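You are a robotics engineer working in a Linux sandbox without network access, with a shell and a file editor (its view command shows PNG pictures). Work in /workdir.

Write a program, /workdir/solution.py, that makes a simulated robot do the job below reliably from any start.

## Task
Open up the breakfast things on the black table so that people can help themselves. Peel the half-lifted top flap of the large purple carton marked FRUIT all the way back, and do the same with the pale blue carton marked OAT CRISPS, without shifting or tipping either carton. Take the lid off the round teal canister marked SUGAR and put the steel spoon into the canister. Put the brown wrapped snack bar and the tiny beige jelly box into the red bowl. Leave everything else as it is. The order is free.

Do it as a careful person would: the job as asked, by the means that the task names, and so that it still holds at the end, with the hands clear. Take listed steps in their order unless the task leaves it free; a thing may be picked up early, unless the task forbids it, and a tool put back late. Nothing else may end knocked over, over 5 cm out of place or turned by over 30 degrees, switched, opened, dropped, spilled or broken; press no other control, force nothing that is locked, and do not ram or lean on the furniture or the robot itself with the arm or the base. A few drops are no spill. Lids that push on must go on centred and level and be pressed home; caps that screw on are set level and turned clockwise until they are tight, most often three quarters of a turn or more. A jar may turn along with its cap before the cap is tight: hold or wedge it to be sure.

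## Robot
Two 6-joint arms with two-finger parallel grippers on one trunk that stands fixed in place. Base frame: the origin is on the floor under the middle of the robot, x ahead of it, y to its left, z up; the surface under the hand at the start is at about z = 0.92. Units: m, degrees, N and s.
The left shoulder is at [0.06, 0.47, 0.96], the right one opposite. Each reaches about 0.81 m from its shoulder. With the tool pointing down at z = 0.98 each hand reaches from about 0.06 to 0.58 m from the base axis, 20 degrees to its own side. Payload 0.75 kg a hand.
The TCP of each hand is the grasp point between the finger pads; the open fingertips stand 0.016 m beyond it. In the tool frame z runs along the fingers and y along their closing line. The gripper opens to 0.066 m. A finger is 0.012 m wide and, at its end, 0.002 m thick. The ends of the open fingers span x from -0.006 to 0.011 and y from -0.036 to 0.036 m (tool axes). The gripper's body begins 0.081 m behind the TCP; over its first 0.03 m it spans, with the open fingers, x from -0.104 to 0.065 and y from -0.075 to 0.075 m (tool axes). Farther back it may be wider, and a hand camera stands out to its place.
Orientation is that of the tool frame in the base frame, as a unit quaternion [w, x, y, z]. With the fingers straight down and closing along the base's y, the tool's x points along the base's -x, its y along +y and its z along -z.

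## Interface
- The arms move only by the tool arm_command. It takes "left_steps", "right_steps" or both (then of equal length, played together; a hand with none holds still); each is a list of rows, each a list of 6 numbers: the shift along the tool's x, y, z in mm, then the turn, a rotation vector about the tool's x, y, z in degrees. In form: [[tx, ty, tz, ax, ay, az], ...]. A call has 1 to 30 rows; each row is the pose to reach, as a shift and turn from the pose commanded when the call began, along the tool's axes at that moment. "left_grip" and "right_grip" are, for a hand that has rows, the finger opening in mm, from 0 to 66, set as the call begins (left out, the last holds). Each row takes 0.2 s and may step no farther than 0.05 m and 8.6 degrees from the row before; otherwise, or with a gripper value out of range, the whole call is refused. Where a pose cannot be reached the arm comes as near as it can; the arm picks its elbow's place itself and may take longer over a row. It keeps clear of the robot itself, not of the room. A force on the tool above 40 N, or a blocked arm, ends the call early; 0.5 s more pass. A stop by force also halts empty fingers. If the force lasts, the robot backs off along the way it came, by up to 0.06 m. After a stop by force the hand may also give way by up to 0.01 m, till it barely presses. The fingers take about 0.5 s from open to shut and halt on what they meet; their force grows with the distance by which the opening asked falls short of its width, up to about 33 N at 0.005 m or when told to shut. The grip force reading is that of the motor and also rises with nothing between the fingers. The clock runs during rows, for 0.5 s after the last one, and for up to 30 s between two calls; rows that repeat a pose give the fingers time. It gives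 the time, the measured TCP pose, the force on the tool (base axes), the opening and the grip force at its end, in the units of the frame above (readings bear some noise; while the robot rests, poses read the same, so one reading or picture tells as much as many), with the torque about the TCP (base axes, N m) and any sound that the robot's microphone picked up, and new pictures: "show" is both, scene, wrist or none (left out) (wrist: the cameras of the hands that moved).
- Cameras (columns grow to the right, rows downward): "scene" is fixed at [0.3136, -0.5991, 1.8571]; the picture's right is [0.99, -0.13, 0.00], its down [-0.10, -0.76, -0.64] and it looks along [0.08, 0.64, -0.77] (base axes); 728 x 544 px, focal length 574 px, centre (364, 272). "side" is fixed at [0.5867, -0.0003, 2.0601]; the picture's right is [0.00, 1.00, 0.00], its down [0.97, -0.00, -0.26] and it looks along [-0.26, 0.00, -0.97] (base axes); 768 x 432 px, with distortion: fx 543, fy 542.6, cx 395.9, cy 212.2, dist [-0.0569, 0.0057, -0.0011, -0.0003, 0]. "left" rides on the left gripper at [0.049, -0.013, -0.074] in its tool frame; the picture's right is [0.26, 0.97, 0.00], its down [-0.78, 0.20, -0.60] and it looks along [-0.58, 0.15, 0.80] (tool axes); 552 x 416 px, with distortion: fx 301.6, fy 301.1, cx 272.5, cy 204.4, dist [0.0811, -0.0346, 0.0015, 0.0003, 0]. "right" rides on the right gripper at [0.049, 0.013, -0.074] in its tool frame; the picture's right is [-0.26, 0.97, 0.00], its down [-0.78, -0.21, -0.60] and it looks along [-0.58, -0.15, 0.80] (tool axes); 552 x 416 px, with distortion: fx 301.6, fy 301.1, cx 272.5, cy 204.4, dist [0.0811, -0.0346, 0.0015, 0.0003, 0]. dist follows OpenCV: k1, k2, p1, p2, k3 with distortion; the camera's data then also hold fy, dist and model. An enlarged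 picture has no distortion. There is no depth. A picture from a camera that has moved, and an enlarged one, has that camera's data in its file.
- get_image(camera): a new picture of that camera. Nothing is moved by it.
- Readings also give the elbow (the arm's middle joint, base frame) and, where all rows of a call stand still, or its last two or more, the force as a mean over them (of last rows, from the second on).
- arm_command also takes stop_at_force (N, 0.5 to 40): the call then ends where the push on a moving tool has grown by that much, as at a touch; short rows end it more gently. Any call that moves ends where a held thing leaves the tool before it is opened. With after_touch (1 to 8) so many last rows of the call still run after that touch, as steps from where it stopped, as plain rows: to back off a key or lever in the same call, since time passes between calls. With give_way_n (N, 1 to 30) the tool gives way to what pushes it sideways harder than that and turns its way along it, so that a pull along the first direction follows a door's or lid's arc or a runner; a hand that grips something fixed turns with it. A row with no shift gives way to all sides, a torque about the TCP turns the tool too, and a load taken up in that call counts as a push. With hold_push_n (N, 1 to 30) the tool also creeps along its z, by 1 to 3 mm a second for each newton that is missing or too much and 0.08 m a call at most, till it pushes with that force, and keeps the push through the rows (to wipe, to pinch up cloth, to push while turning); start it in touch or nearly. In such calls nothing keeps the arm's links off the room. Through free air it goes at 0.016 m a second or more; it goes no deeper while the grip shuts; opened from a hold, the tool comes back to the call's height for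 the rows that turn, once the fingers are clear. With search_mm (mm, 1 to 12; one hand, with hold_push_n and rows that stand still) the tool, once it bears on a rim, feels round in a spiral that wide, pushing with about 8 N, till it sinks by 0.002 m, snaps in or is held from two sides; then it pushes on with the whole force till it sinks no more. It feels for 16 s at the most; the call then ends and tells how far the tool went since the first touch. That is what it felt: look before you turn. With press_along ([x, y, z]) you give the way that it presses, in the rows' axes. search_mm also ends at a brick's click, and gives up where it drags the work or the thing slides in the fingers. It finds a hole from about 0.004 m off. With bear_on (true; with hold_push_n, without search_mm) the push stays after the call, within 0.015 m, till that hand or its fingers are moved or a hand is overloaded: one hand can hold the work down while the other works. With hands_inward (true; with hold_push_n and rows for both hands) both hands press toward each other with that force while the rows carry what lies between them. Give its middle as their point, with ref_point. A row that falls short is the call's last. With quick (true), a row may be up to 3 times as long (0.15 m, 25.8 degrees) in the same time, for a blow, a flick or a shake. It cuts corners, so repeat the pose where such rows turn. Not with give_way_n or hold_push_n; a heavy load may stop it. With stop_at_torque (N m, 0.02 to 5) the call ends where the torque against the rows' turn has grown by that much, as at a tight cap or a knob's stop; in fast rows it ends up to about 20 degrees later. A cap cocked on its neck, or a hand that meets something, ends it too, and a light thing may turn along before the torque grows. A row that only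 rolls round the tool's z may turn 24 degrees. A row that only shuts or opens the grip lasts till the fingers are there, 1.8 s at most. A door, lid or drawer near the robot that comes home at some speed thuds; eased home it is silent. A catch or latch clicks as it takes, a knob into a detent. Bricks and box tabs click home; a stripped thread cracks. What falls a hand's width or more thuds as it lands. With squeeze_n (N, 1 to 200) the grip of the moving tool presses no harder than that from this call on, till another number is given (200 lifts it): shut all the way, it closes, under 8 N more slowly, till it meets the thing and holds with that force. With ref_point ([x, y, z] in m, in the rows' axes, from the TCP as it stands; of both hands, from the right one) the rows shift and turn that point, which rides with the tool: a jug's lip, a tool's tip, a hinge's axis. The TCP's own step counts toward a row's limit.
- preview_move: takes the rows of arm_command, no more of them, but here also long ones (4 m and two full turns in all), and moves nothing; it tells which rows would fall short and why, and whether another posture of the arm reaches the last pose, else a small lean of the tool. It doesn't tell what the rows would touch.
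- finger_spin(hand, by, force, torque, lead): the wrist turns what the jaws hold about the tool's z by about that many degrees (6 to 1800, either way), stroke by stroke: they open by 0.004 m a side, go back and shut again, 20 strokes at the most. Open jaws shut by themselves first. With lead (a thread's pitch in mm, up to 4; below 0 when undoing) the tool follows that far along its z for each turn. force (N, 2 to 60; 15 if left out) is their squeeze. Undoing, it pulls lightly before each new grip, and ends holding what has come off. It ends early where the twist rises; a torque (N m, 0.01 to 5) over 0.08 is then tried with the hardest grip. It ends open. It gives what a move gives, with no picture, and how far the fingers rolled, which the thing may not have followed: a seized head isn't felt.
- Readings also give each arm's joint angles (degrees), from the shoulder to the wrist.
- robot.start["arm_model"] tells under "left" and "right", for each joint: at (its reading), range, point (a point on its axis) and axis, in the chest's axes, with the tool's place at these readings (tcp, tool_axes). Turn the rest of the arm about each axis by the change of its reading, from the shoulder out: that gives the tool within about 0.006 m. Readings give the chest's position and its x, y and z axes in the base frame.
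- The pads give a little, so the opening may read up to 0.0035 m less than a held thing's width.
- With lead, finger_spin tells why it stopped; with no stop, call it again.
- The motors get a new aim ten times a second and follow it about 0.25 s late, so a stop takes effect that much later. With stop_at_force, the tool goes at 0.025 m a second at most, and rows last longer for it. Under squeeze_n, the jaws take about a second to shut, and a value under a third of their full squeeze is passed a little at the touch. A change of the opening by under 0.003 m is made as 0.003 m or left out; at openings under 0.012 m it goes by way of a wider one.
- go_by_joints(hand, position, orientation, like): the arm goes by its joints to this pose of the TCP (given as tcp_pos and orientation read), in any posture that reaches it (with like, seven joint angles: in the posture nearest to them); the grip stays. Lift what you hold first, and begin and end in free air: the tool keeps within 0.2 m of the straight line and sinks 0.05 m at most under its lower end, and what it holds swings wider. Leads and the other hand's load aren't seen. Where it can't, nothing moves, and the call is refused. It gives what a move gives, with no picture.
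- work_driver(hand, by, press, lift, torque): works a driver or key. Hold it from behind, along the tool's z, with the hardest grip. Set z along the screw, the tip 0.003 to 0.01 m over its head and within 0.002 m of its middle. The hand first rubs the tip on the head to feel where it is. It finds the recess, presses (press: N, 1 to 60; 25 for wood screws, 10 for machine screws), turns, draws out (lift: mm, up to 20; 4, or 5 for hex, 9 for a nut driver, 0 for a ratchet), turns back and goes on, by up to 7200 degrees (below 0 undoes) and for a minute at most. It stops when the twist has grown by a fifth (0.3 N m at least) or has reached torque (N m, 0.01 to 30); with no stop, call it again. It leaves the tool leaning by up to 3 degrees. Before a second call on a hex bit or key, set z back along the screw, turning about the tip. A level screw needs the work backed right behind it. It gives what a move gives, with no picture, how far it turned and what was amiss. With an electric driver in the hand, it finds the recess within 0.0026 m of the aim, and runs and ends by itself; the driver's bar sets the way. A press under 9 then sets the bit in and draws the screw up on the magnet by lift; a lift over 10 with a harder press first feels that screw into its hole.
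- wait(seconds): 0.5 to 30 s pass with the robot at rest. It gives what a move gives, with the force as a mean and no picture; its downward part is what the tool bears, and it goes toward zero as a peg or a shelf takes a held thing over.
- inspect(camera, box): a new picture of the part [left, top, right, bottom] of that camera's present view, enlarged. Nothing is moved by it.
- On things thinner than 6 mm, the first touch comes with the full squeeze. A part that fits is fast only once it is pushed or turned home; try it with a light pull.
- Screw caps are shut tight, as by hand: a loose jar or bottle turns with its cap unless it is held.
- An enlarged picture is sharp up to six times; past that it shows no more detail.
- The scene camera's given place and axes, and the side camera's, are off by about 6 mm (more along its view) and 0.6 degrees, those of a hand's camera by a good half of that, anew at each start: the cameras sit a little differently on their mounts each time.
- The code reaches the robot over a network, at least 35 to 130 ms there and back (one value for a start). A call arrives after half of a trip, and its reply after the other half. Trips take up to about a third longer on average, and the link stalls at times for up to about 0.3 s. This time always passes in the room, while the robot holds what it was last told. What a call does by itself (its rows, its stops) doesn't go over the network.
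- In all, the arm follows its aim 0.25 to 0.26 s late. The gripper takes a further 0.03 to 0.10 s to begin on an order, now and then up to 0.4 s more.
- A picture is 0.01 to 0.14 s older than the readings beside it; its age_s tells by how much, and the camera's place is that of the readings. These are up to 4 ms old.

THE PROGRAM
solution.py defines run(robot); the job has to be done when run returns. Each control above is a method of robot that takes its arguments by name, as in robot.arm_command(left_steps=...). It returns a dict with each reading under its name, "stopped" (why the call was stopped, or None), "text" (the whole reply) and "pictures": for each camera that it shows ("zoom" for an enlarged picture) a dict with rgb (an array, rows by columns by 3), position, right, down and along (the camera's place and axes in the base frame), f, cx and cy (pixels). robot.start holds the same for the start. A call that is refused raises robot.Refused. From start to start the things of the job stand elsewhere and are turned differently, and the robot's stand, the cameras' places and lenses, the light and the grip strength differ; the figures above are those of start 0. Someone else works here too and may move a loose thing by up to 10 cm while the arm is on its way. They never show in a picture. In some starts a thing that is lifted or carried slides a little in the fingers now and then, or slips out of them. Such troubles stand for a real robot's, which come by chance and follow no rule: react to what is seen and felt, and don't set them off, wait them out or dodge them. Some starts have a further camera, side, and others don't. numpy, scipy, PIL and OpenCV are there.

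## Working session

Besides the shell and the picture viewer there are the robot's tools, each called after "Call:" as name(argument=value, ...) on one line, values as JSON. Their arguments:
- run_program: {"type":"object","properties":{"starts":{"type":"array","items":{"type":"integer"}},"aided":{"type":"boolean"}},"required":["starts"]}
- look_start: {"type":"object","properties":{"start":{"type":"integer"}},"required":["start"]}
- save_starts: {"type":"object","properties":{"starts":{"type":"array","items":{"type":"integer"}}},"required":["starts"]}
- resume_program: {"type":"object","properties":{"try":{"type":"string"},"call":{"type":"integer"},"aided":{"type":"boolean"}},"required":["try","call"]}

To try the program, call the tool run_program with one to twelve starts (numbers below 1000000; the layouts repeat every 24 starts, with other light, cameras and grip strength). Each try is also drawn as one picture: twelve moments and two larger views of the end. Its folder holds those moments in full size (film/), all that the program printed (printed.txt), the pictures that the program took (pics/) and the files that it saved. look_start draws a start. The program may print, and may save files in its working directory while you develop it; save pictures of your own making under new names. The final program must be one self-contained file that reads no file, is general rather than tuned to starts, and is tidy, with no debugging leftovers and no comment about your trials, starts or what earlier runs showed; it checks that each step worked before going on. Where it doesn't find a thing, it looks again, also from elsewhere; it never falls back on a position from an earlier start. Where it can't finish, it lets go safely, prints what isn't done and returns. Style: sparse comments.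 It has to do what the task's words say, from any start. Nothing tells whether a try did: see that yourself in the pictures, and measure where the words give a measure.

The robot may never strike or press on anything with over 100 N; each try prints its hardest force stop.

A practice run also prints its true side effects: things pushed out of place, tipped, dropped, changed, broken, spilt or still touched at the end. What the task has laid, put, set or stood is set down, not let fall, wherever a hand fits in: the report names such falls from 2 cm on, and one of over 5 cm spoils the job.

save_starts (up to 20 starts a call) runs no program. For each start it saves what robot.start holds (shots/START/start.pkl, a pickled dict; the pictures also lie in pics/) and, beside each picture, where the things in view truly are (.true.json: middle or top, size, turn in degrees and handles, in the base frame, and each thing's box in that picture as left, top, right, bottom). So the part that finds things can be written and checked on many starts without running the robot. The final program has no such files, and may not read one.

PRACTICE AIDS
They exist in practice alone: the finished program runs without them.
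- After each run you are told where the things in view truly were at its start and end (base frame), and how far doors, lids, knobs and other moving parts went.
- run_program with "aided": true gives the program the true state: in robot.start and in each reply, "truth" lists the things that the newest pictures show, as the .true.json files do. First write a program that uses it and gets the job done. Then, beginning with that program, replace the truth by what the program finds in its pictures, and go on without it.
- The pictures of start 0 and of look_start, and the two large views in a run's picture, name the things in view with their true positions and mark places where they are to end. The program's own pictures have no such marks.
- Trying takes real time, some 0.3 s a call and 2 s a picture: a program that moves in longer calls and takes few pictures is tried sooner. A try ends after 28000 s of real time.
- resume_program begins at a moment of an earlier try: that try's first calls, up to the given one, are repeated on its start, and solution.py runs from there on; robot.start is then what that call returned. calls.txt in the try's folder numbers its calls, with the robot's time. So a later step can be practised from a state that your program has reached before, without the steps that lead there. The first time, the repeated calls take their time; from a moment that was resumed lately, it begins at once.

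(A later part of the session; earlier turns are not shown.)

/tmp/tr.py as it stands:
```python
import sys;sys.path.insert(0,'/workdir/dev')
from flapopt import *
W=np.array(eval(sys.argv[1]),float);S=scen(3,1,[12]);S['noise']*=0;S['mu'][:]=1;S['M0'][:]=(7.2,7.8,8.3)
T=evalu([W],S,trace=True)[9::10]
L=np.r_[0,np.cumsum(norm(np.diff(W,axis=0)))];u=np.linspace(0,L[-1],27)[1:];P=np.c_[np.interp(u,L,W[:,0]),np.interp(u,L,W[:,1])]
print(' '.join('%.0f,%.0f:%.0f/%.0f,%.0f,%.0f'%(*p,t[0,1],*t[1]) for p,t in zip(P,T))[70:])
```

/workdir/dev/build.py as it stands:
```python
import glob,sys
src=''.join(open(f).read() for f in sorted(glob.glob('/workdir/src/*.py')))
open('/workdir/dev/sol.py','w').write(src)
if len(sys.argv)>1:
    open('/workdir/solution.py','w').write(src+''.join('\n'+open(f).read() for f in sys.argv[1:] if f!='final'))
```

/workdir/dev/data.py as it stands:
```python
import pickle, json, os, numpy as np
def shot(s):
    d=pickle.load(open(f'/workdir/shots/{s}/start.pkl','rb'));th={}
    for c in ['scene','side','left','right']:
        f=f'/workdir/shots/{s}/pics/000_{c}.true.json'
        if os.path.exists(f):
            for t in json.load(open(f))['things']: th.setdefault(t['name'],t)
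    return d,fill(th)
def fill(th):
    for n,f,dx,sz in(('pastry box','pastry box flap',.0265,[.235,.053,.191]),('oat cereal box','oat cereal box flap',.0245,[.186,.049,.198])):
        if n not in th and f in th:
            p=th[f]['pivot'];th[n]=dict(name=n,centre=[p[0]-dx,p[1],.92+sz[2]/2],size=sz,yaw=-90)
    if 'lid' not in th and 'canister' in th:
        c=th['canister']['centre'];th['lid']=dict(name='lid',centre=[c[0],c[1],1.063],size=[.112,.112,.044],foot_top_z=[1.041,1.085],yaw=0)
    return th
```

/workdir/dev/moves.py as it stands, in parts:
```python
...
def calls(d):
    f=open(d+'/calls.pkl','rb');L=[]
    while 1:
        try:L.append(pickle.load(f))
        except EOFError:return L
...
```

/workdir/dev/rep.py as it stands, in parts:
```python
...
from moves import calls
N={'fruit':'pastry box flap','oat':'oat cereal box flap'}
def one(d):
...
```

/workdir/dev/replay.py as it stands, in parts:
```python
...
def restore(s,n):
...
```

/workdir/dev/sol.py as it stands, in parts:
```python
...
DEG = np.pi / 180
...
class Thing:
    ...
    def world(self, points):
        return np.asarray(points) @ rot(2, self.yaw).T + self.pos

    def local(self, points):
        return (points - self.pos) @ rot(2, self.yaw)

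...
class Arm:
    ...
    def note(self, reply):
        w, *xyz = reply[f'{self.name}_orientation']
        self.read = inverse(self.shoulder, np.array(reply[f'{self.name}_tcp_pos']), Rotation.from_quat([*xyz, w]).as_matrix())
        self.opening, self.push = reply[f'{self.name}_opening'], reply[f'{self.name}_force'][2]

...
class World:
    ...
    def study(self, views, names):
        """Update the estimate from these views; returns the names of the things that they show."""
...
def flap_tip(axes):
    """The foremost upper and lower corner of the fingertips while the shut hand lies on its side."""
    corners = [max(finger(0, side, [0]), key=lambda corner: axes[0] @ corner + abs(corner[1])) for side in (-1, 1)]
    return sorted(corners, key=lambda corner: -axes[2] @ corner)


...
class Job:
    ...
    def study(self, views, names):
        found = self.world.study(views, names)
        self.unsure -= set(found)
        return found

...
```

```bash
cd /workdir && python3 dev/build.py final; grep -n "study" runs/036_start121/dev.txt | cut -c1-260 | head -50
```

```text
16:  study15 ['jelly', 'fruit', 'canister', 'bar', 'bowl', 'spoon', 'oat'] found ['bowl', 'canister', 'fruit', 'oat', 'bar', 'jelly', 'spoon'] :: bowl 3,-2/0 | canister 2,-3/0 | fruit 1,-3/0 fl39(40) piv[0.577, 0.216, 1.111] | oat 2,-1/0 fl39(40) piv[0.574, -0
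19:  study17 ['bowl', 'canister', 'fruit', 'oat', 'bar', 'jelly', 'spoon'] found ['bowl', 'canister', 'fruit', 'oat', 'bar', 'jelly', 'spoon'] :: bowl 3,-2/0 | canister 2,-3/0 | fruit 1,-3/0 fl39(40) piv[0.577, 0.216, 1.111] | oat 2,-1/0 fl39(40) piv[0.574, -0
24:  study21 ['bar'] found ['bar'] :: bar 2,3/-0 cpu0.4
32:  study28 ['bar'] found ['bar'] :: bar 5,3/1 cpu0.4
40:  study35 ['bar'] found ['bar'] :: bar 4,1/0 cpu0.4
48:  study42 ['bar'] found ['bar'] :: bar 4,1/0 cpu0.4
67:  study60 ['bowl'] found ['bowl'] :: bowl 1,0/0 cpu0.4
75:  study67 ['bowl'] found ['bowl'] :: bowl 1,0/0 cpu0.4
90:  study81 ['bar', 'bowl'] found ['bowl', 'bar'] :: bowl 1,0/0 | bar 2,2/1 cpu0.5
93:  study83 ['bowl', 'canister', 'fruit', 'oat', 'jelly', 'spoon'] found ['bowl', 'canister', 'fruit', 'oat', 'jelly', 'spoon'] :: bowl 1,0/0 | canister 1,-2/0 | fruit 0,-2/-0 fl39(40) piv[0.577, 0.216, 1.111] | oat 0,0/-0 fl40(40) piv[0.574, -0.034, 1.118] |
98:  study87 ['jelly'] found ['jelly'] :: jelly 0,2/-0 cpu0.4
106:  study94 ['jelly'] found ['jelly'] :: jelly 0,2/-0 cpu0.3
125:  study112 ['jelly', ''] found ['jelly'] :: jelly 0,2/-0 cpu0.6
130:  study116 ['jelly'] found ['jelly'] :: jelly 0,2/-0 cpu0.4
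138:  study123 ['jelly'] found ['jelly'] :: jelly 0,2/-0 cpu0.3
156:  study140 ['bowl'] found ['bowl'] :: bowl 1,0/0 cpu0.4
164:  study147 ['bowl'] found ['bowl'] :: bowl 1,0/0 cpu0.4
179:  study161 ['jelly', 'bowl'] found ['bowl', 'jelly'] :: bowl 1,1/0 | jelly 3,-1/-2 cpu0.4
182:  study163 ['bowl', 'canister', 'fruit', 'oat', 'spoon'] found ['bowl', 'canister', 'fruit', 'oat', 'spoon'] :: bowl 1,0/0 | canister 1,-1/0 | fruit -1,-2/-0 fl39(40) piv[0.577, 0.216, 1.111] | oat 0,0/-0 fl40(40) piv[0.574, -0.034, 1.118] | spoon 2,-2/-0 
187:  study167 ['oat'] found ['oat'] :: oat 0,0/-0 fl40(40) piv[0.574, -0.034, 1.118] cpu0.3
198:  study177 ['oat'] found ['oat'] :: oat 0,1/-0 fl40(40) piv[0.574, -0.034, 1.118] cpu0.4
239:  study217 ['oat'] found ['oat'] :: oat -3,1/2 fl31(25) piv[0.573, -0.032, 1.118] cpu0.5
244:  study221 ['oat'] found ['oat'] :: oat -1,1/2 fl32(25) piv[0.572, -0.032, 1.118] cpu0.3
255:  study231 ['oat'] found ['oat'] :: oat -1,1/2 fl32(25) piv[0.572, -0.032, 1.118] cpu0.4
295:  study270 ['oat'] found ['oat'] :: oat 0,-1/4 fl31(30) piv[0.567, -0.029, 1.118] cpu0.5
300:  study274 ['oat'] found ['oat'] :: oat 0,-2/4 fl30(30) piv[0.569, -0.029, 1.118] cpu0.4
311:  study284 ['oat'] found ['oat'] :: oat 0,-1/4 fl30(30) piv[0.569, -0.029, 1.118] cpu0.4
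351:  study323 ['oat'] found ['oat'] :: oat -2,-2/6 fl29(28) piv[0.568, -0.027, 1.118] cpu0.5
356:  study327 ['oat'] found ['oat'] :: oat -1,-2/7 fl29(28) piv[0.567, -0.027, 1.118] cpu0.4
367:  study337 ['oat'] found ['oat'] :: oat -1,-2/7 fl29(28) piv[0.567, -0.027, 1.118] cpu0.4
407:  study376 ['oat'] found ['oat'] :: oat -2,-1/7 fl31(31) piv[0.567, -0.026, 1.118] cpu0.5
412:  study380 ['oat'] found ['oat'] :: oat 0,-2/7 fl31(31) piv[0.566, -0.027, 1.118] cpu0.4
423:  study390 ['oat'] found ['oat'] :: oat 0,-2/7 fl31(31) piv[0.566, -0.027, 1.118] cpu0.4
464:  study430 ['oat'] found ['oat'] :: oat -1,-3/9 fl29(28) piv[0.563, -0.024, 1.118] cpu0.5
469:  study434 ['oat'] found ['oat'] :: oat 0,-4/9 fl29(28) piv[0.563, -0.024, 1.118] cpu0.4
480:  study444 ['oat'] found ['oat'] :: oat 0,-4/10 fl29(28) piv[0.563, -0.024, 1.118] cpu0.4
519:  study482 ['oat'] found ['oat'] :: oat 1,-4/11 fl29(27) piv[0.562, -0.021, 1.118] cpu0.6
524:  study486 ['bowl', 'canister', 'fruit', 'oat', 'spoon'] found ['bowl', 'canister', 'fruit', 'oat', 'spoon'] :: bowl 1,0/0 | canister 1,-1/0 | fruit -1,-2/-0 fl39(40) piv[0.577, 0.216, 1.111] | oat 0,-4/11 fl29(27) piv[0.562, -0.021, 1.118] | spoon 2,-2/-0
530:  study491 ['fruit'] found ['fruit'] :: fruit 0,-2/-0 fl39(40) piv[0.577, 0.216, 1.111] cpu0.4
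541:  study501 ['fruit'] found ['fruit'] :: fruit -1,-2/-0 fl39(40) piv[0.577, 0.216, 1.111] cpu0.4
583:  study542 ['fruit'] found ['fruit'] :: fruit -1,-2/0 fl171(170) piv[0.577, 0.216, 1.111] cpu0.5
586:  study544 ['bowl', 'canister', 'fruit', 'oat', 'spoon'] found ['bowl', 'canister', 'fruit', 'oat', 'spoon'] :: bowl 1,0/0 | canister 1,-2/0 | fruit -1,-2/-0 fl171(170) piv[0.577, 0.216, 1.111] | oat 0,-5/12 fl28(27) piv[0.562, -0.021, 1.118] | spoon 2,-2/
591:  study548 ['canister'] found ['canister'] :: canister 1,-1/0 cpu0.4
599:  study555 ['canister'] found ['canister'] :: canister 1,-1/0 cpu0.4
633:  study588 ['lid', ''] found ['lid'] :: lid 1,-2/0 cpu0.4
636:  study590 ['bowl', 'canister', 'fruit', 'oat', 'spoon', 'lid'] found ['bowl', 'canister', 'fruit', 'oat', 'lid', 'spoon'] :: bowl 1,0/0 | canister 0,-2/0 | fruit -1,-2/-0 fl171(170) piv[0.577, 0.216, 1.111] | oat 0,-5/12 fl28(27) piv[0.562, -0.021, 1.118]
641:  study594 ['spoon'] found ['spoon'] :: spoon 1,-1/0 cpu0.4
646:  study598 ['spoon'] found ['spoon'] :: spoon 1,-1/0 cpu0.4
654:  study605 ['spoon'] found ['spoon'] :: spoon 1,-1/0 cpu0.4
668:  study618 ['canister'] found ['canister'] :: canister 1,-1/0 cpu0.2
```

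```bash
cd /workdir && cat dev/replay.py dev/v1.py dev/tr.py dev/moves.py
```

```text
from wv import *
import glob
class Fake:
    def get_image(s,camera): return dict(pictures={camera:s.pic})
def rdir(s): return sorted(glob.glob(f'/workdir/runs/*_start{s}'))[-1]
def studies(s): return sorted(int(f[-7:-4]) for f in glob.glob(rdir(s)+'/study_*.pkl'))
def restore(s,n):
    d=rdir(s);r=Fake();r.start=pickle.load(open(d+'/start.pkl','rb'));J=Job(r);W=J.world
    st,raws,names,truth=pickle.load(open(d+'/study_%03d.pkl'%n,'rb'))
    W.things.update({k:Thing(**{a:b for a,b in v.items() if a in Thing.__dataclass_fields__}) for k,v in st['things'].items()});W.aligned=st['aligned']
    keep=np.arange(len(W.cov)) if len(W.cov)==len(st['cov']) else np.r_[0:9,15:24,30:len(W.cov)]
    W.cov[np.ix_(keep,keep)],W.pending[keep]=st['cov'],st['pending']
    for k,c in W.cameras.items(): c.error[:len(st['err'][k])]=st['err'][k]
    for k,a in W.arms.items(): a.error[12:]=st['lens'][k]
    views=[]
    for name,pic,arms in raws:
        r.pic=pic
        for h,(rd,op,ld) in arms.items(): W.arms[h].read,W.arms[h].opening,W.arms[h].load=rd,op,ld
        views.append(W.snap(name))
    return J,views,names,truth
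if __name__=='__main__':
    ims=[];lab=[]
    for a in sys.argv[3:]:
        s,ns=a.split(':') if ':' in a else (a,None)
        for n in ([int(x) for x in ns.split(',')] if ns else studies(s)[1:]):
            J,views,names,truth=restore(s,n);f=J.world.study(views,names)
            for v in views: ims.append(show(v,[J.things[k] for k in names if k in J.things]));lab.append(f'{s}:{n} {f}')
    mont(ims,'view/m.png',int(sys.argv[1]),float(sys.argv[2]),lab)
import sys;sys.path.insert(0,'dev')
from replay import *
import replay
ims=[];lab=[]
for a in sys.argv[3:]:
    d,ns=a.split(':');replay.rdir=lambda s:'runs/'+d
    for n in ns.split(','):
        J,views,names,truth=restore(0,int(n));f=J.world.study(views,names)
        v=views[0];ims.append(show(v,list(J.things.values())));lab.append(f'{d}:{n} {f}')
mont(ims,'view/m.png',int(sys.argv[1]),float(sys.argv[2]),lab)
"""python3 dev/tr.py 016_start0 'jelly' A B : calls A..B with the truth of one thing"""
import sys;sys.path.insert(0,'/workdir/dev')
from moves import *
d='/workdir/runs/'+sys.argv[1];L=calls(d);nm=sys.argv[2];a,b=int(sys.argv[3]),int(sys.argv[4])
f=lambda v,k=1000:','.join('%d'%round(x*k) for x in v)
for i in range(a-1,min(b,len(L))):
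    m,kw,r=L[i]
    if m!='arm_command': print(i+1,'pic',kw['camera'][:2]) if kw['camera'] in('left','right') else 0;continue
    h='left' if 'left_steps' in kw else 'right'
    T=[t for t in r.get('truth') or [] if t['name'].startswith(nm) and (nm.endswith('flap') or 'flap' not in t['name'])]
    t=T[0] if T else None
    tt='' if not t else ('piv %s a%.0f'%(f(t['pivot']),t['now']) if 'pivot' in t else '%s y%d t%d'%(f(t['centre']),t['yaw'],t.get('tilt',0)))
    print(i+1,'n%d'%len(kw[h+'_steps']),f(r[h+'_tcp_pos']),'F'+f(r[h+'_force'],1),('g%.1f/%s>'%(kw[h+'_grip'],kw.get('squeeze_n','')) if h+'_grip' in kw else '')+'o%.1f f%.1f'%(r[h+'_opening']*1000,r[h+'_grasp_force']),'|',tt,'STOP' if r['stopped'] else '')
"""print jumps of things in the truth of a run: python3 dev/moves.py RUNDIR..."""
import pickle,sys,numpy as np
def calls(d):
    f=open(d+'/calls.pkl','rb');L=[]
    while 1:
        try:L.append(pickle.load(f))
        except EOFError:return L
if __name__=='__main__':
  for d in sys.argv[1:]:
    last={};at={}
    for i,(m,kw,r) in enumerate(calls(d)):
        for t in r.get('truth') or []:
            n=t['name'];c=np.array(t['centre'])
            if n in('pastry pack',): continue
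            if n in last and np.linalg.norm((c-last[n])[:2])>.012 and abs(c[2]-last[n][2])<.002: print(d[-10:],'#%d..%d'%(at[n],i+1),n,last[n],c,m)
            last[n]=c;at[n]=i+1
```

```bash
cd /workdir && cat > dev/t_push2.py <<'EOF'
"""python3 dev/t_push2.py RUN N : believed upper tip (x,y,z from hinge), pitch, true flap, pivot shift, after study N"""
import sys;sys.path.insert(0,'/workdir/dev')
from replay import *
import replay
from moves import calls
TN={'fruit':'pastry box','oat':'oat cereal box'}
d='/workdir/runs/'+sys.argv[1];L=calls(d);replay.rdir=lambda s:d
for n in map(int,sys.argv[2].split(',')):
    J,views,names,truth=restore(0,n)
    J.world.study(views,names);k=names[0];arm=views[0].camera;c=J.things[k];p0=None
    print('study',n,'err',np.round(arm.error[:6]/DEG,2),np.round(arm.error[6:9]*1000,1),np.round(arm.error[9:12]/DEG,2),np.round(arm.error[12:]*1000,1))
    for i,(m,kw,r) in enumerate(L[n:]):
        if m!='arm_command': break
        T=[t for t in r['truth'] if t['name']==TN[k]+' flap'][0];arm.note(r);pos,axes=arm.pose;p0=p0 or T['pivot']
        x,y,z=c.local(pos+axes@flap_tip(axes)[0])-np.multiply(c.size,[.5,0,1])
        print(n+i+1,'%.0f,%.0f,%.1f'%(x*1000,y*1000,z*1000),'p%.0f az%.0f'%(np.arcsin(-axes[2,2])/DEG,np.arctan2(axes[1,2],axes[0,2])/DEG),'o%.0f'%(arm.opening*1000),'fl%.0f'%T['now'],np.round(np.subtract(T['pivot'],p0)*1000).astype(int),np.round(r[arm.name+'_force']).astype(int),np.round(arm.read/DEG).astype(int) if i%8==0 else '')
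EOF
OMP_NUM_THREADS=1 python3 dev/t_push2.py 036_start121 177; OMP_NUM_THREADS=1 python3 dev/v1.py 2 1.3 036_start121:167,177
```

```text
Traceback (most recent call last):
  File "/workdir/dev/t_push2.py", line 3, in <module>
    from replay import *
  File "/workdir/dev/replay.py", line 1, in <module>
    from wv import *
  File "/workdir/dev/wv.py", line 4, in <module>
    from mont import mont
  File "/workdir/dev/mont.py", line 2, in <module>
    run, cols, scale = sys.argv[1], int(sys.argv[2]), float(sys.argv[3])
                                                            ~~~~~~~~^^^
IndexError: list index out of range
Traceback (most recent call last):
  File "/workdir/dev/v1.py", line 2, in <module>
    from replay import *
  File "/workdir/dev/replay.py", line 1, in <module>
    from wv import *
  File "/workdir/dev/wv.py", line 4, in <module>
    from mont import mont
  File "/workdir/dev/mont.py", line 2, in <module>
    run, cols, scale = sys.argv[1], int(sys.argv[2]), float(sys.argv[3])
                                    ~~~^^^^^^^^^^^^^
ValueError: invalid literal for int() with base 10: '1.3'
```

View /workdir/view/m.png

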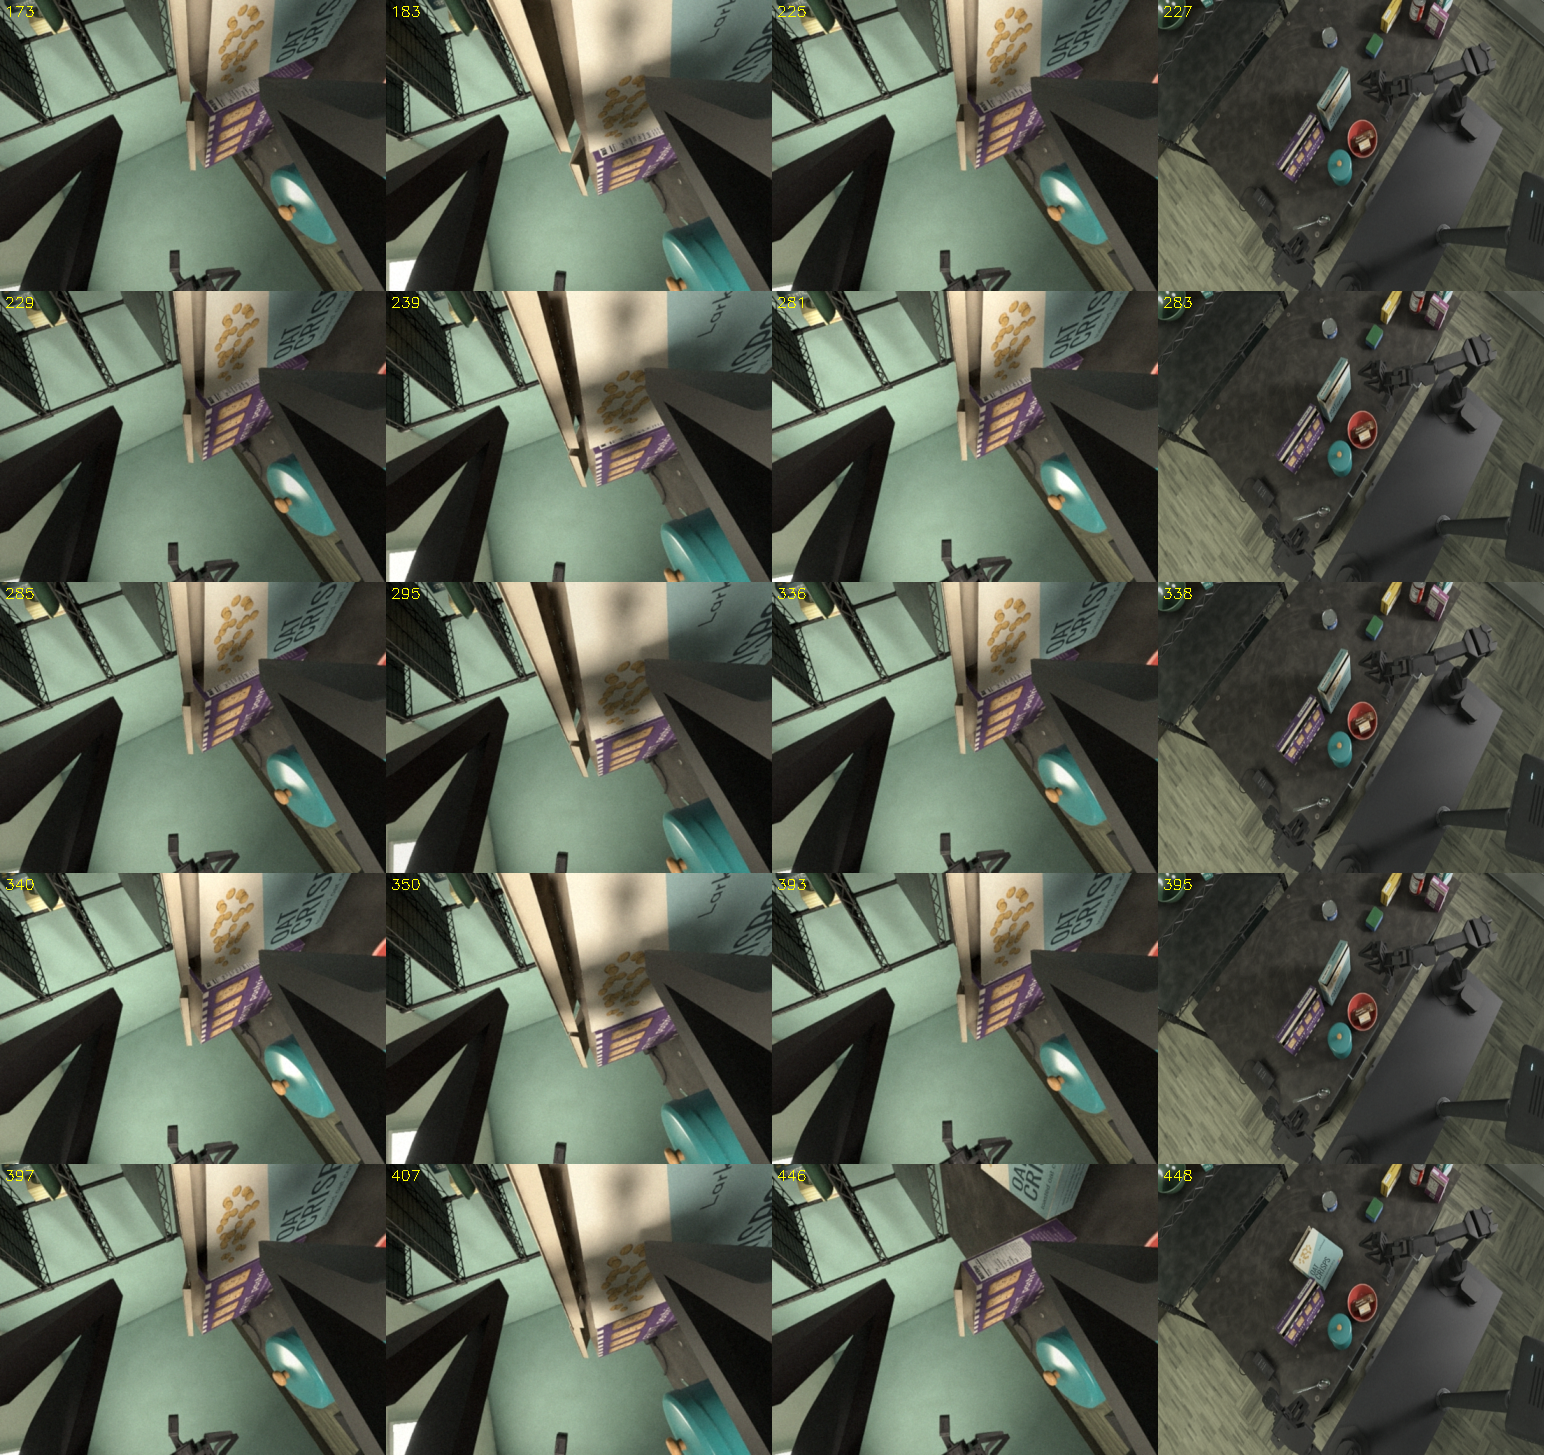

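```bash
cd /workdir && mv dev/mont.py dev/pics.py && grep -n "mont(" dev/*.py | head -5 | cut -c1-200; cat dev/wv.py; cat > dev/mont.py <<'EOF'
import cv2, numpy as np
def mont(ims, path, cols=3, scale=1.0, labels=None):
    out = []
    for k, im in enumerate(ims):
        im = np.ascontiguousarray(np.uint8(np.clip(im, 0, 255)))
        im = cv2.resize(im, None, fx=scale, fy=scale, interpolation=cv2.INTER_AREA if scale < 1 else cv2.INTER_LINEAR)
        if labels: cv2.putText(im, str(labels[k]), (4, 14), 0, 0.45, (255, 255, 0), 1)
        out.append(im)
    h, w = max(i.shape[0] for i in out), max(i.shape[1] for i in out)
    sheet = np.zeros((h * -(-len(out) // cols), w * cols, 3), np.uint8)
    for k, im in enumerate(out):
        sheet[k // cols * h:k // cols * h + im.shape[0], k % cols * w:k % cols * w + im.shape[1]] = im
    cv2.imwrite(path, sheet[..., ::-1])
EOF
OMP_NUM_THREADS=1 python3 dev/t_push2.py 036_start121 177; OMP_NUM_THREADS=1 python3 dev/v1.py 2 1.3 036_start121:167,177
```

```text
dev/fing.py:14:    mont(ims,'view/m.png',2,1.5)
dev/layout.py:14:mont(ims[:12],'view/m.png',3,1.0,list(range(12)))
dev/layout.py:15:mont(ims[12:],'view/m2.png',3,1.0,list(range(12,24)))
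dev/ov.py:53:    mont([ims[i] for i in(0,3,5,6,7,8,9,10,11)],'view/a.png',3)
dev/replay.py:28:    mont(ims,'view/m.png',int(sys.argv[1]),float(sys.argv[2]),lab)
import sys,pickle; sys.path.insert(0,'/workdir/dev')
from sol import *
from data import *
from mont import mont
np.set_printoptions(precision=2,suppress=True,linewidth=160)
TN={'fruit':'pastry box','oat':'oat cereal box','canister':'canister','bowl':'bowl','bar':'snack bar','jelly':'jelly box','spoon':'spoon'}
def true_things(th):
    out={}
    for n,tn in TN.items():
        if tn not in th: continue
        T=th[tn];yaw=T['yaw']*DEG if n in('bar','jelly','spoon') else 0
        out[n]=Thing(n,np.array([*T['centre'][:2],TABLE]),yaw,SIZES.get(n,()))
    return out
def log(s,run='007'):
    L=pickle.load(open(f'/workdir/runs/{run}_start{s}/log.pkl','rb'));th=shot(s%24)[1]
    return L[0][1],L[1:],true_things(th)
def rpose(r,h):
    w,*v=r[h+'_orientation'];return np.array(r[h+'_tcp_pos']),Rotation.from_quat([*v,w]).as_matrix()
def show(v,things):
    im=np.uint8(v.rgb).copy();im[v.hidden]=im[v.hidden]//2+np.uint8([0,0,60])
    for t in things:
        for p in t.shells()+t.details(t.local(v.origin)):
            if v.depth(t.world(p)).min()>.02: cv2.polylines(im,[v.hull(t.world(p))],True,(0,255,0),1,shift=4)
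    return im
def errs(W,T):
    out=[]
    for n,t in W.things.items():
        if n in T:
            dy=wrap((t.yaw-T[n].yaw)/DEG,360 if n=='spoon' else 180) if n not in('bowl','canister') else 0
            out.append('%s %d,%d/%d'%(n[:3],*np.round((t.pos-T[n].pos)[:2]*1000),round(dy)))
    return ' | '.join(out)
study 177 err [ 0.11 -0.3  -0.6  -0.52 -0.    1.55] [ 1.4  1.7 -7. ] [-0.08 -0.31  0.02] [-2.9  0.2 -3.2]
178 -74,-54,12.3 p14 az29 o0 fl40 [0 0 0] [0 2 6] [ 48  17  86 -83  19  -4]
179 -68,-55,11.5 p14 az29 o0 fl40 [0 0 0] [-11 -10  -2] 
180 -63,-55,11.8 p14 az29 o0 fl40 [0 0 0] [-12 -10  -3] 
181 -58,-55,12.2 p14 az29 o0 fl40 [0 0 0] [-12 -10  -2] 
182 -52,-56,12.8 p14 az29 o0 fl40 [0 0 0] [-12 -10  -2] 
183 -46,-55,12.5 p14 az29 o0 fl40 [0 0 0] [-11 -10  -2] 
184 -41,-55,12.3 p14 az29 o0 fl40 [0 0 0] [-12 -11  -1] 
185 -36,-56,12.4 p14 az29 o0 fl40 [0 0 0] [-11 -11  -2] 
186 -33,-55,17.3 p14 az29 o0 fl44 [1 0 0] [-13 -10  -2] [ 44  21  79 -68  15 -20]
187 -33,-54,20.9 p14 az30 o0 fl48 [1 0 0] [-12 -11  -2] 
188 -32,-54,27.0 p15 az29 o0 fl55 [1 0 0] [-11 -12  -4] 
189 -27,-55,30.2 p16 az29 o0 fl62 [1 0 0] [-11 -12  -4] 
190 -24,-55,34.9 p17 az29 o0 fl70 [1 0 0] [-12 -13  -6] 
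191 -19,-55,38.3 p19 az29 o0 fl70 [3 0 0] [-13 -12  -6] 
192 -16,-55,39.5 p20 az29 o0 fl70 [4 0 0] [-12 -13  -5] 
193 -12,-54,40.0 p21 az29 o0 fl70 [6 0 0] [-14 -13  -8] 
194 -9,-54,40.9 p23 az29 o0 fl70 [7 0 0] [-14 -12  -9] [ 42  26  61 -24  28 -65]
195 -6,-54,41.8 p24 az29 o0 fl71 [9 0 0] [-13 -11  -8] 
196 -2,-54,42.1 p25 az29 o0 fl71 [11  0  0] [-16 -12  -9] 
197 3,-55,42.0 p27 az29 o0 fl70 [16  0 -1] [-16 -14 -10] 
198 9,-55,42.2 p28 az29 o0 fl70 [20  0 -1] [-16 -14 -11] 
199 12,-55,37.2 p28 az29 o0 fl56 [31  0 -2] [-17 -13  -9] 
200 14,-55,35.8 p29 az29 o0 fl53 [35  0 -3] [-18 -13 -10] 
201 20,-55,34.3 p29 az29 o0 fl50 [41  0 -4] [-16 -12  -8] 
202 22,-55,33.2 p29 az29 o0 fl48 [44  0 -5] [-14 -11  -8] [ 39  35  46 -13  40 -77]
203 25,-55,27.5 p30 az29 o0 fl39 [52  0 -7] [-18 -13 -10] 
204 29,-53,25.4 p30 az29 o0 fl36 [57  0 -8] [-20 -16 -11] 
205 32,-54,23.2 p31 az29 o0 fl33 [ 61   0 -10] [-15 -10  -6] 
206 31,-55,19.7 p32 az29 o0 fl30 [ 62   0 -10] [-14 -12  -8] 
207 29,-56,15.6 p33 az29 o0 fl26 [ 63   0 -10] [-18 -13 -10] 
208 26,-57,10.8 p35 az30 o0 fl22 [ 64   0 -10] [-16 -11  -9] 
209 25,-57,8.9 p35 az30 o0 fl20 [ 63   0 -10] [-5 -2 -1] 
210 25,-57,8.6 p35 az30 o0 fl20 [ 64   0 -10] [-5 -2 -1] [ 38  38  42  -9  47 -80]
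211 24,-58,6.2 p36 az30 o0 fl18 [ 63   0 -10] [-20 -14 -11] 
212 37,-50,31.5 p28 az30 o0 fl26 [20  0 -1] [4 3 6] 
213 16,-63,71.8 p28 az30 o0 fl25 [2 3 0] [-1  0 -9] 
214 -138,-56,62.8 p23 az29 o66 fl25 [0 2 0] [11 14  6] 
```

```bash
cd /workdir && grep -n "study.*\['oat'\]" runs/036_start120/dev.txt runs/036_start116/dev.txt | cut -c1-140; cat dev/flap2.py dev/flapcmp.py
```

```text
runs/036_start120/dev.txt:154:  study137 ['oat'] found ['oat'] :: oat 2,-2/-0 fl39(40) piv[0.574, -0.042, 1.118] cpu0.4
runs/036_start120/dev.txt:165:  study147 ['oat'] found ['oat'] :: oat 2,-2/-0 fl40(40) piv[0.574, -0.042, 1.118] cpu0.4
runs/036_start120/dev.txt:204:  study185 ['oat'] found ['oat'] :: oat 2,-2/-1 fl170(170) piv[0.575, -0.043, 1.118] cpu0.5
runs/036_start116/dev.txt:143:  study128 ['oat'] found ['oat'] :: oat 1,1/-0 fl39(40) piv[0.574, -0.131, 1.118] cpu0.4
runs/036_start116/dev.txt:154:  study138 ['oat'] found ['oat'] :: oat 1,1/-0 fl39(40) piv[0.574, -0.131, 1.118] cpu0.4
runs/036_start116/dev.txt:193:  study176 ['oat'] found ['oat'] :: oat 0,1/-0 fl171(170) piv[0.575, -0.131, 1.118] cpu0.5
"""2-DoF (flap, tilt) quasi-static model, vectorised over scenarios; mm"""
import sys;sys.path.insert(0,'/workdir/dev')
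from wv import *
TAB,BEND=13.5,105*DEG
def outline(axes,side):
    """upper silhouette: far point, rear tip corner, front tip corner, low front corner (from the TCP)"""
    F=(finger(WIDE,-side,(0,.03))@axes.T)[:,[0,2]]*1000
    up=F[[0,2]];k=up[:,0].argsort();far=F[[4,6]][k[1]];low=F[[1,3]][k[1]]
    C=up[k[1]]+[.01,0]
    return np.array([far,(far+C)/2,C,low])
def outline_shut(axes,side):
    U=(finger(0,side,(0,.03))@axes.T)[:,[0,2]]*1000;L=(finger(0,-side,(0,.03))@axes.T)[:,[0,2]]*1000
    assert U[1,1]>L[1,1]
    k=[1,3][U[[1,3],0].argmax()];C=U[k];far=U[k+4]
    return np.array([far,(far+C)/2,C,L[k]])
def dot(a,b): return a[0]*b[0]+a[1]*b[1]
def run2(path,P,w,H,mu,M0,th0=40*DEG,trace=False):
    """path (K,2,N), P (4,2,N)"""
    mus=mu if isinstance(mu,tuple) else (mu,mu);N=path.shape[2];th=np.full(N,th0);al=np.zeros(N);mx=np.zeros(N);mn=np.zeros(N);T=[];fail=np.zeros(N);ex=np.zeros(N)
    PP=P
    for p0,p1 in zip(path,path[1:]):
        if isinstance(PP,tuple): u=np.clip((p1[0]+32)/32,0,1);P=PP[0]+u*(PP[1]-PP[0])
        S=P[1:]-P[:-1];Nn=np.stack([-S[:,1],S[:,0]],1)/np.hypot(S[:,0],S[:,1])[:,None]
        fall=np.clip(-al,-.002,.002);a1=al+fall
        q=p1-a1*np.array([p1[1]+H,-(p1[0]+w*(a1<0))]);v=p1-p0
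        c,s=np.cos(th),np.sin(th);e=np.array([-w*c-TAB*np.cos(th-BEND),w*s+TAB*np.sin(th-BEND)])
        D=((e-q-P[:3])*Nn).sum(1);k=D.argmax(0);i=np.arange(N);pen=-D[k,i];n=Nn[k,:,i].T;p=e
        pen=np.where((pen<2.5)&(th<150*DEG),pen,-1);mu=mus[0]
        for j in(2,3):
            t=q+P[j];r=-t[0]*c+t[1]*s;h=t[0]*s+t[1]*c;use=(h>pen)&(r<w)&(h<3)
            pen=np.where(use,h,pen);n=np.where(use,np.array([s,c]),n);p=np.where(use,t,p);mu=np.where(use,mus[1],mu)
        a=np.array([p[1],-p[0]]);bf=a+[[H],[0]];bb=bf-[[0],[w]];t=np.array([n[1],-n[0]]);M=M0*(1-abs(al)/(w/H))
        b=np.where(al<0,bb,bf);na=np.maximum(dot(n,a),2)
        dth=np.clip(pen/na,0,.05);f=n+mu*np.tanh(40*dot(t,v-b*fall-a*dth))*t;fa=np.maximum(dot(f,a),1e-3)
        fw,bw=dot(f,bf)/fa,-dot(f,bb)/fa;ok=(pen<=0)|((fw<M)&(bw<M))
        ex+=np.clip(np.maximum(fw,bw)-5.2,0,4)*dth
        back=np.where(al==0,bw>fw,al<0);b=np.where(back,bb,bf);nb=dot(n,b);nb=np.where(abs(nb)<5,5,nb);pen0=pen+nb*fall
        dT=pen0/nb;f=n+mu*np.tanh(40*dot(t,v-b*dT))*t;lam=np.where(back,-M,M)/dot(f,b)
        okT=(lam>0)&(lam*dot(f,a)<=1)&((al!=0)|((dT<0)==back))
        u=v+n*(pen0-dot(n,v));det=a[0]*b[1]-a[1]*b[0];det=np.where(abs(det)<300,300*np.sign(det+1e-9),det)
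        sth,sal=(u[0]*b[1]-u[1]*b[0])/det,(a[0]*u[1]-a[1]*u[0])/det
        Ms=np.where(back,-M,M);fs=np.array([b[1]-a[1]*Ms,a[0]*Ms-b[0]])/det
        okS=(abs(dot(fs,t))<=mu*dot(fs,n))&(sth>=0);held=(al!=0)&(pen0>-.02)
        ok=np.where(held,~okS&~okT,ok|(al!=0));okT=(okT&~(held&okS))|(sth<0)
        th=np.minimum(th+np.where(ok,dth,np.where(okT,0,np.clip(sth,0,.03))),170*DEG)
        new=al+np.where(ok,fall,np.clip(np.where(okT,dT,sal),-.004,.004));al=np.where(new*al<0,0,np.clip(new,-.2,.2))
        mx=np.maximum(mx,al);mn=np.minimum(mn,al)
        if trace: T.append((th/DEG,al*H))
    return np.array(T) if trace else (th/DEG,mx*H,-mn*H,ex)
if __name__=='__main__':
    for run,k,side,rows in pickle.load(open('dev/flaplog.pkl','rb')):
        if k!='oat': continue
        rows=[r for r in rows[:-3] if r[2]<125];w,_,H=np.multiply(SIZES[k],1000);pts=np.array([r[0][[0,2]]*1000+[.5,0] for r in rows])
        path=np.array([a+(b-a)*u for a,b in zip(pts,pts[1:]) for u in np.arange(14)/14]+[pts[-1]])
        M0=np.array([6.6,7,7.5,8.2]);T=run2(np.repeat(path[...,None],4,2),np.repeat(outline(rows[5][1],side)[...,None],4,2),w,H,float(sys.argv[1]),M0,trace=True)[13::14]
        piv=np.array([r[3]-rows[0][3] for r in rows])*1000
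        print(run,'true fw %.0f bw %.0f end %.0f'%(piv.max(),-piv.min(),rows[-1][2]),'| fw',T[:,1].max(0).round(),'bw',-T[:,1].min(0).round(),'end',T[-1,0].round())
import flapopt
from flapopt import *
w=49
def rep(nm,W,p):
    flapopt.PITCH,flapopt.ROLL=p,0;W=np.array([(-52,W[0][1])]+W,float);out=nm+' p%d'%p
    for az in(0,15,30):
        S=scen(600,5,[az]);T=evalu([W],S,trace=True);fw=T[:,1].max(0);bad=fw>6
        at=T[(T[:,1]>6).argmax(0),0,np.arange(600)][bad]
        out+=' | fw %.1f/%.1f bw %.1f bad %.1f%% at %s'%(*np.percentile(fw,[50,95]),np.percentile(-T[:,1].min(0),95),100*bad.mean(),np.histogram(at,[0,50,70,90,110,180])[0])
    print(out)
for p in(26,31):
    rep('A',[(-36.5,11.9),(-28,26.2),(-19.7,35.4),(-9,41),(5.2,40.6),(19,35),(28,22),(29,11)],p)
    rep('B',[(-36,11),(-30,26),(-21,37),(-9,42.5),(6,42),(19,34),(28,22),(29,11)],p)
    rep('C',[(-34,11),(-29,25),(-20,36),(-9,42),(5,42),(17,35),(27,22),(29,11)],p)
    rep('D',[(-36,11),(-31,26),(-21,38),(-9,43),(6,44),(19,37),(28,24),(29,11)],p)
```

View /workdir/view/m.png

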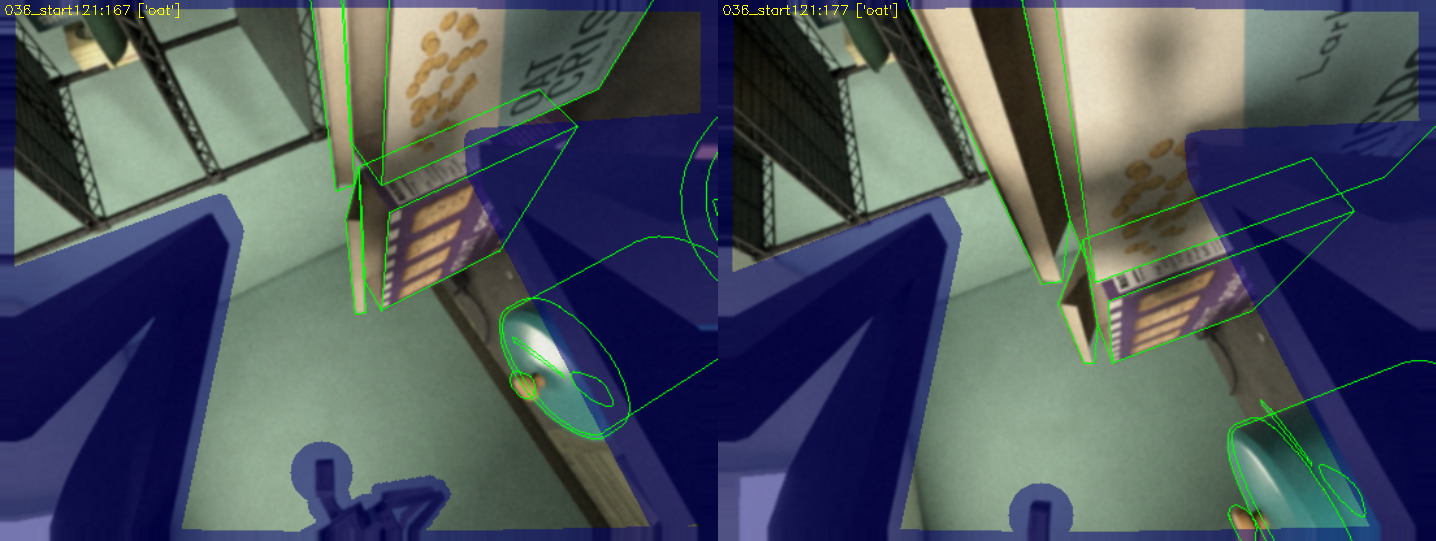

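```bash
cd /workdir && export OMP_NUM_THREADS=1; python3 dev/t_push2.py 036_start120 147 | head -26 | cut -c1-90; python3 dev/t_push2.py 036_start116 138 | head -26| cut -c1-90; python3 dev/t_push2.py 036_start121 231 | head -22| cut -c1-90
```

```text
study 147 err [-1.18 -0.77  0.69  3.62  1.05 -4.05] [ 1.6  3.1 -2.6] [ 0.09  0.13 -0.08] [
148 -73,-54,12.4 p14 az14 o0 fl40 [0 0 0] [-1 -1  4] [ 57  22  81 -87  39   7]
149 -68,-55,13.0 p14 az14 o0 fl40 [0 0 0] [-10 -12  -5] 
150 -62,-55,12.5 p14 az14 o0 fl40 [0 0 0] [-10 -12  -3] 
151 -58,-55,13.2 p14 az14 o0 fl40 [0 0 0] [-11 -13  -3] 
152 -52,-55,12.8 p14 az14 o0 fl40 [0 0 0] [-10 -12  -4] 
153 -47,-56,13.7 p14 az15 o0 fl40 [0 0 0] [-11 -12  -4] 
154 -40,-55,13.9 p14 az14 o0 fl40 [0 0 0] [-11 -13  -3] 
155 -36,-54,12.7 p14 az14 o0 fl40 [0 0 0] [-11 -12  -2] 
156 -34,-55,15.1 p14 az14 o0 fl40 [0 0 0] [-10 -11  -4] [ 52  26  74 -83  35   1]
157 -32,-56,19.9 p15 az14 o0 fl45 [1 0 0] [ -8 -11  -5] 
158 -31,-55,27.6 p15 az14 o0 fl53 [1 0 0] [ -9 -13  -5] 
159 -28,-55,31.8 p17 az14 o0 fl60 [1 0 0] [-11 -14  -6] 
160 -25,-54,34.6 p17 az14 o0 fl65 [1 0 0] [-11 -14  -7] 
161 -21,-54,36.8 p19 az14 o0 fl71 [1 0 0] [-11 -14  -7] 
162 -18,-55,38.4 p20 az14 o0 fl76 [1 0 0] [-11 -14  -7] 
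163 -13,-54,40.6 p21 az14 o0 fl82 [1 0 0] [-12 -15  -8] 
164 -9,-55,41.1 p23 az14 o0 fl87 [1 0 0] [-10 -12  -6] [ 49  30  57 -54  40 -30]
165 -4,-55,42.0 p24 az14 o0 fl92 [1 0 0] [-11 -10  -4] 
166 -1,-54,42.4 p25 az14 o0 fl96 [1 0 0] [-14 -16  -9] 
167 4,-55,42.1 p27 az14 o0 fl103 [1 0 0] [-14 -16 -10] 
168 8,-54,41.6 p28 az14 o0 fl107 [1 0 0] [-15 -16 -11] 
169 12,-55,39.8 p28 az15 o0 fl111 [1 0 0] [-16 -16 -10] 
170 15,-55,36.4 p29 az14 o0 fl112 [1 0 0] [-16 -14  -9] 
171 17,-55,33.5 p29 az14 o0 fl118 [1 0 0] [-16 -14  -8] 
172 21,-55,29.9 p29 az14 o0 fl127 [1 0 0] [-16 -17  -8] [ 46  37  44 -40  47 -44]
study 138 err [ 0.29 -0.21 -0.37 -1.43 -0.35 -2.36] [-1.7  0.6 -1.7] [ 0.09 -0.34 -0.05] [
139 -74,-39,11.6 p14 az-0 o0 fl40 [0 0 0] [-1  0  5] [ 51  16  88 -82  50   9]
140 -68,-40,13.6 p14 az-0 o0 fl40 [0 0 0] [-11 -10  -3] 
141 -63,-40,13.4 p14 az0 o0 fl40 [0 0 0] [-10 -10  -3] 
142 -57,-40,13.3 p14 az-0 o0 fl40 [0 0 0] [-10 -11  -4] 
143 -51,-50,13.6 p14 az0 o0 fl40 [0 0 0] [-9 -8 -1] 
144 -47,-51,12.7 p14 az0 o0 fl40 [0 0 0] [-10  -9  -2] 
145 -41,-40,12.8 p14 az-0 o0 fl40 [0 0 0] [-10 -10  -3] 
146 -36,-40,13.4 p14 az-0 o0 fl40 [0 0 0] [-12  -9  -3] 
147 -34,-49,15.6 p14 az0 o0 fl40 [1 0 0] [-10  -7  -4] [ 47  21  81 -79  46   4]
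148 -32,-49,20.5 p15 az0 o0 fl47 [1 0 0] [-9 -9 -5] 
149 -31,-49,26.2 p15 az0 o0 fl53 [1 0 0] [-9 -7 -4] 
150 -28,-39,30.8 p16 az-0 o0 fl60 [1 0 0] [-11 -11  -5] 
151 -23,-50,33.6 p18 az0 o0 fl67 [1 0 0] [-11  -9  -5] 
152 -19,-40,37.8 p19 az-0 o0 fl74 [1 0 0] [-6 -5 -2] 
153 -17,-49,37.9 p20 az0 o0 fl77 [1 0 0] [-12  -9  -6] 
154 -12,-49,39.4 p22 az0 o0 fl83 [1 0 0] [-11 -12  -7] 
155 -9,-40,41.2 p23 az-0 o0 fl88 [1 0 0] [-12 -12  -8] [ 43  25  65 -57  49 -21]
156 -5,-49,42.5 p24 az0 o0 fl94 [1 0 0] [-13 -13  -7] 
157 -1,-49,42.5 p25 az0 o0 fl98 [1 0 0] [-13 -12  -8] 
158 4,-40,42.6 p27 az-0 o0 fl104 [1 0 0] [-14 -12 -10] 
159 8,-49,42.0 p28 az0 o0 fl109 [1 0 0] [-14 -13 -10] 
160 11,-40,39.9 p28 az-0 o0 fl112 [1 0 0] [-15 -13  -9] 
161 14,-40,37.1 p28 az-0 o0 fl112 [1 0 0] [-15 -11  -7] 
162 20,-48,34.2 p29 az0 o0 fl122 [1 0 0] [-7 -6 -2] 
163 22,-49,32.1 p29 az0 o0 fl127 [1 0 0] [-15 -13  -9] [ 40  32  52 -43  53 -35]
study 231 err [ 0.23 -0.28 -0.62 -0.5   0.07  1.44] [ 1.8  2.3 -6.2] [-0.08 -0.32  0.02] [
232 -72,-55,9.6 p14 az29 o0 fl25 [0 0 0] [0 2 4] [ 48  17  87 -81  19  -6]
233 -68,-55,13.1 p14 az29 o0 fl25 [0 0 0] [ -9 -11  -1] 
234 -63,-55,12.0 p14 az30 o0 fl25 [0 0 0] [-11  -9  -2] 
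235 -59,-54,12.2 p14 az29 o0 fl25 [0 0 0] [-10 -10  -3] 
236 -52,-55,13.2 p14 az29 o0 fl25 [0 0 0] [-12 -11  -3] 
237 -47,-55,13.8 p14 az30 o0 fl25 [0 0 0] [-11 -11  -2] 
238 -42,-55,12.7 p14 az30 o0 fl25 [0 0 0] [-12 -10  -2] 
239 -35,-55,12.6 p14 az30 o0 fl23 [4 1 0] [-11 -10   1] 
240 -34,-55,15.7 p14 az29 o0 fl24 [4 1 0] [-10 -12  -3] [ 44  21  79 -71  15 -17]
241 -33,-55,21.7 p15 az29 o0 fl29 [3 1 0] [-11 -12  -4] 
242 -31,-54,24.9 p15 az29 o0 fl34 [3 1 0] [-10 -12  -4] 
243 -28,-54,28.6 p16 az30 o0 fl40 [4 1 0] [-12 -12  -5] 
244 -25,-53,33.1 p18 az29 o0 fl47 [3 1 0] [-12 -13  -6] 
245 -21,-53,37.9 p19 az30 o0 fl57 [1 0 0] [-13 -13  -7] 
246 -16,-54,39.4 p20 az30 o0 fl60 [3 0 0] [-13 -13  -7] 
247 -13,-54,40.3 p21 az30 o0 fl61 [6 1 0] [-12 -11  -7] 
248 -8,-54,40.7 p23 az30 o0 fl62 [9 1 0] [-15 -13  -8] [ 42  27  61 -24  28 -64]
249 -5,-54,41.3 p24 az30 o0 fl64 [10  1  0] [-14 -12 -10] 
250 -1,-55,42.2 p25 az29 o0 fl66 [12  1  0] [-16 -14  -4] 
251 4,-54,42.0 p27 az30 o0 fl66 [16  1 -1] [-16 -14  -5] 
252 7,-54,42.0 p28 az30 o0 fl66 [19  1 -1] [-18 -13 -11] 
```

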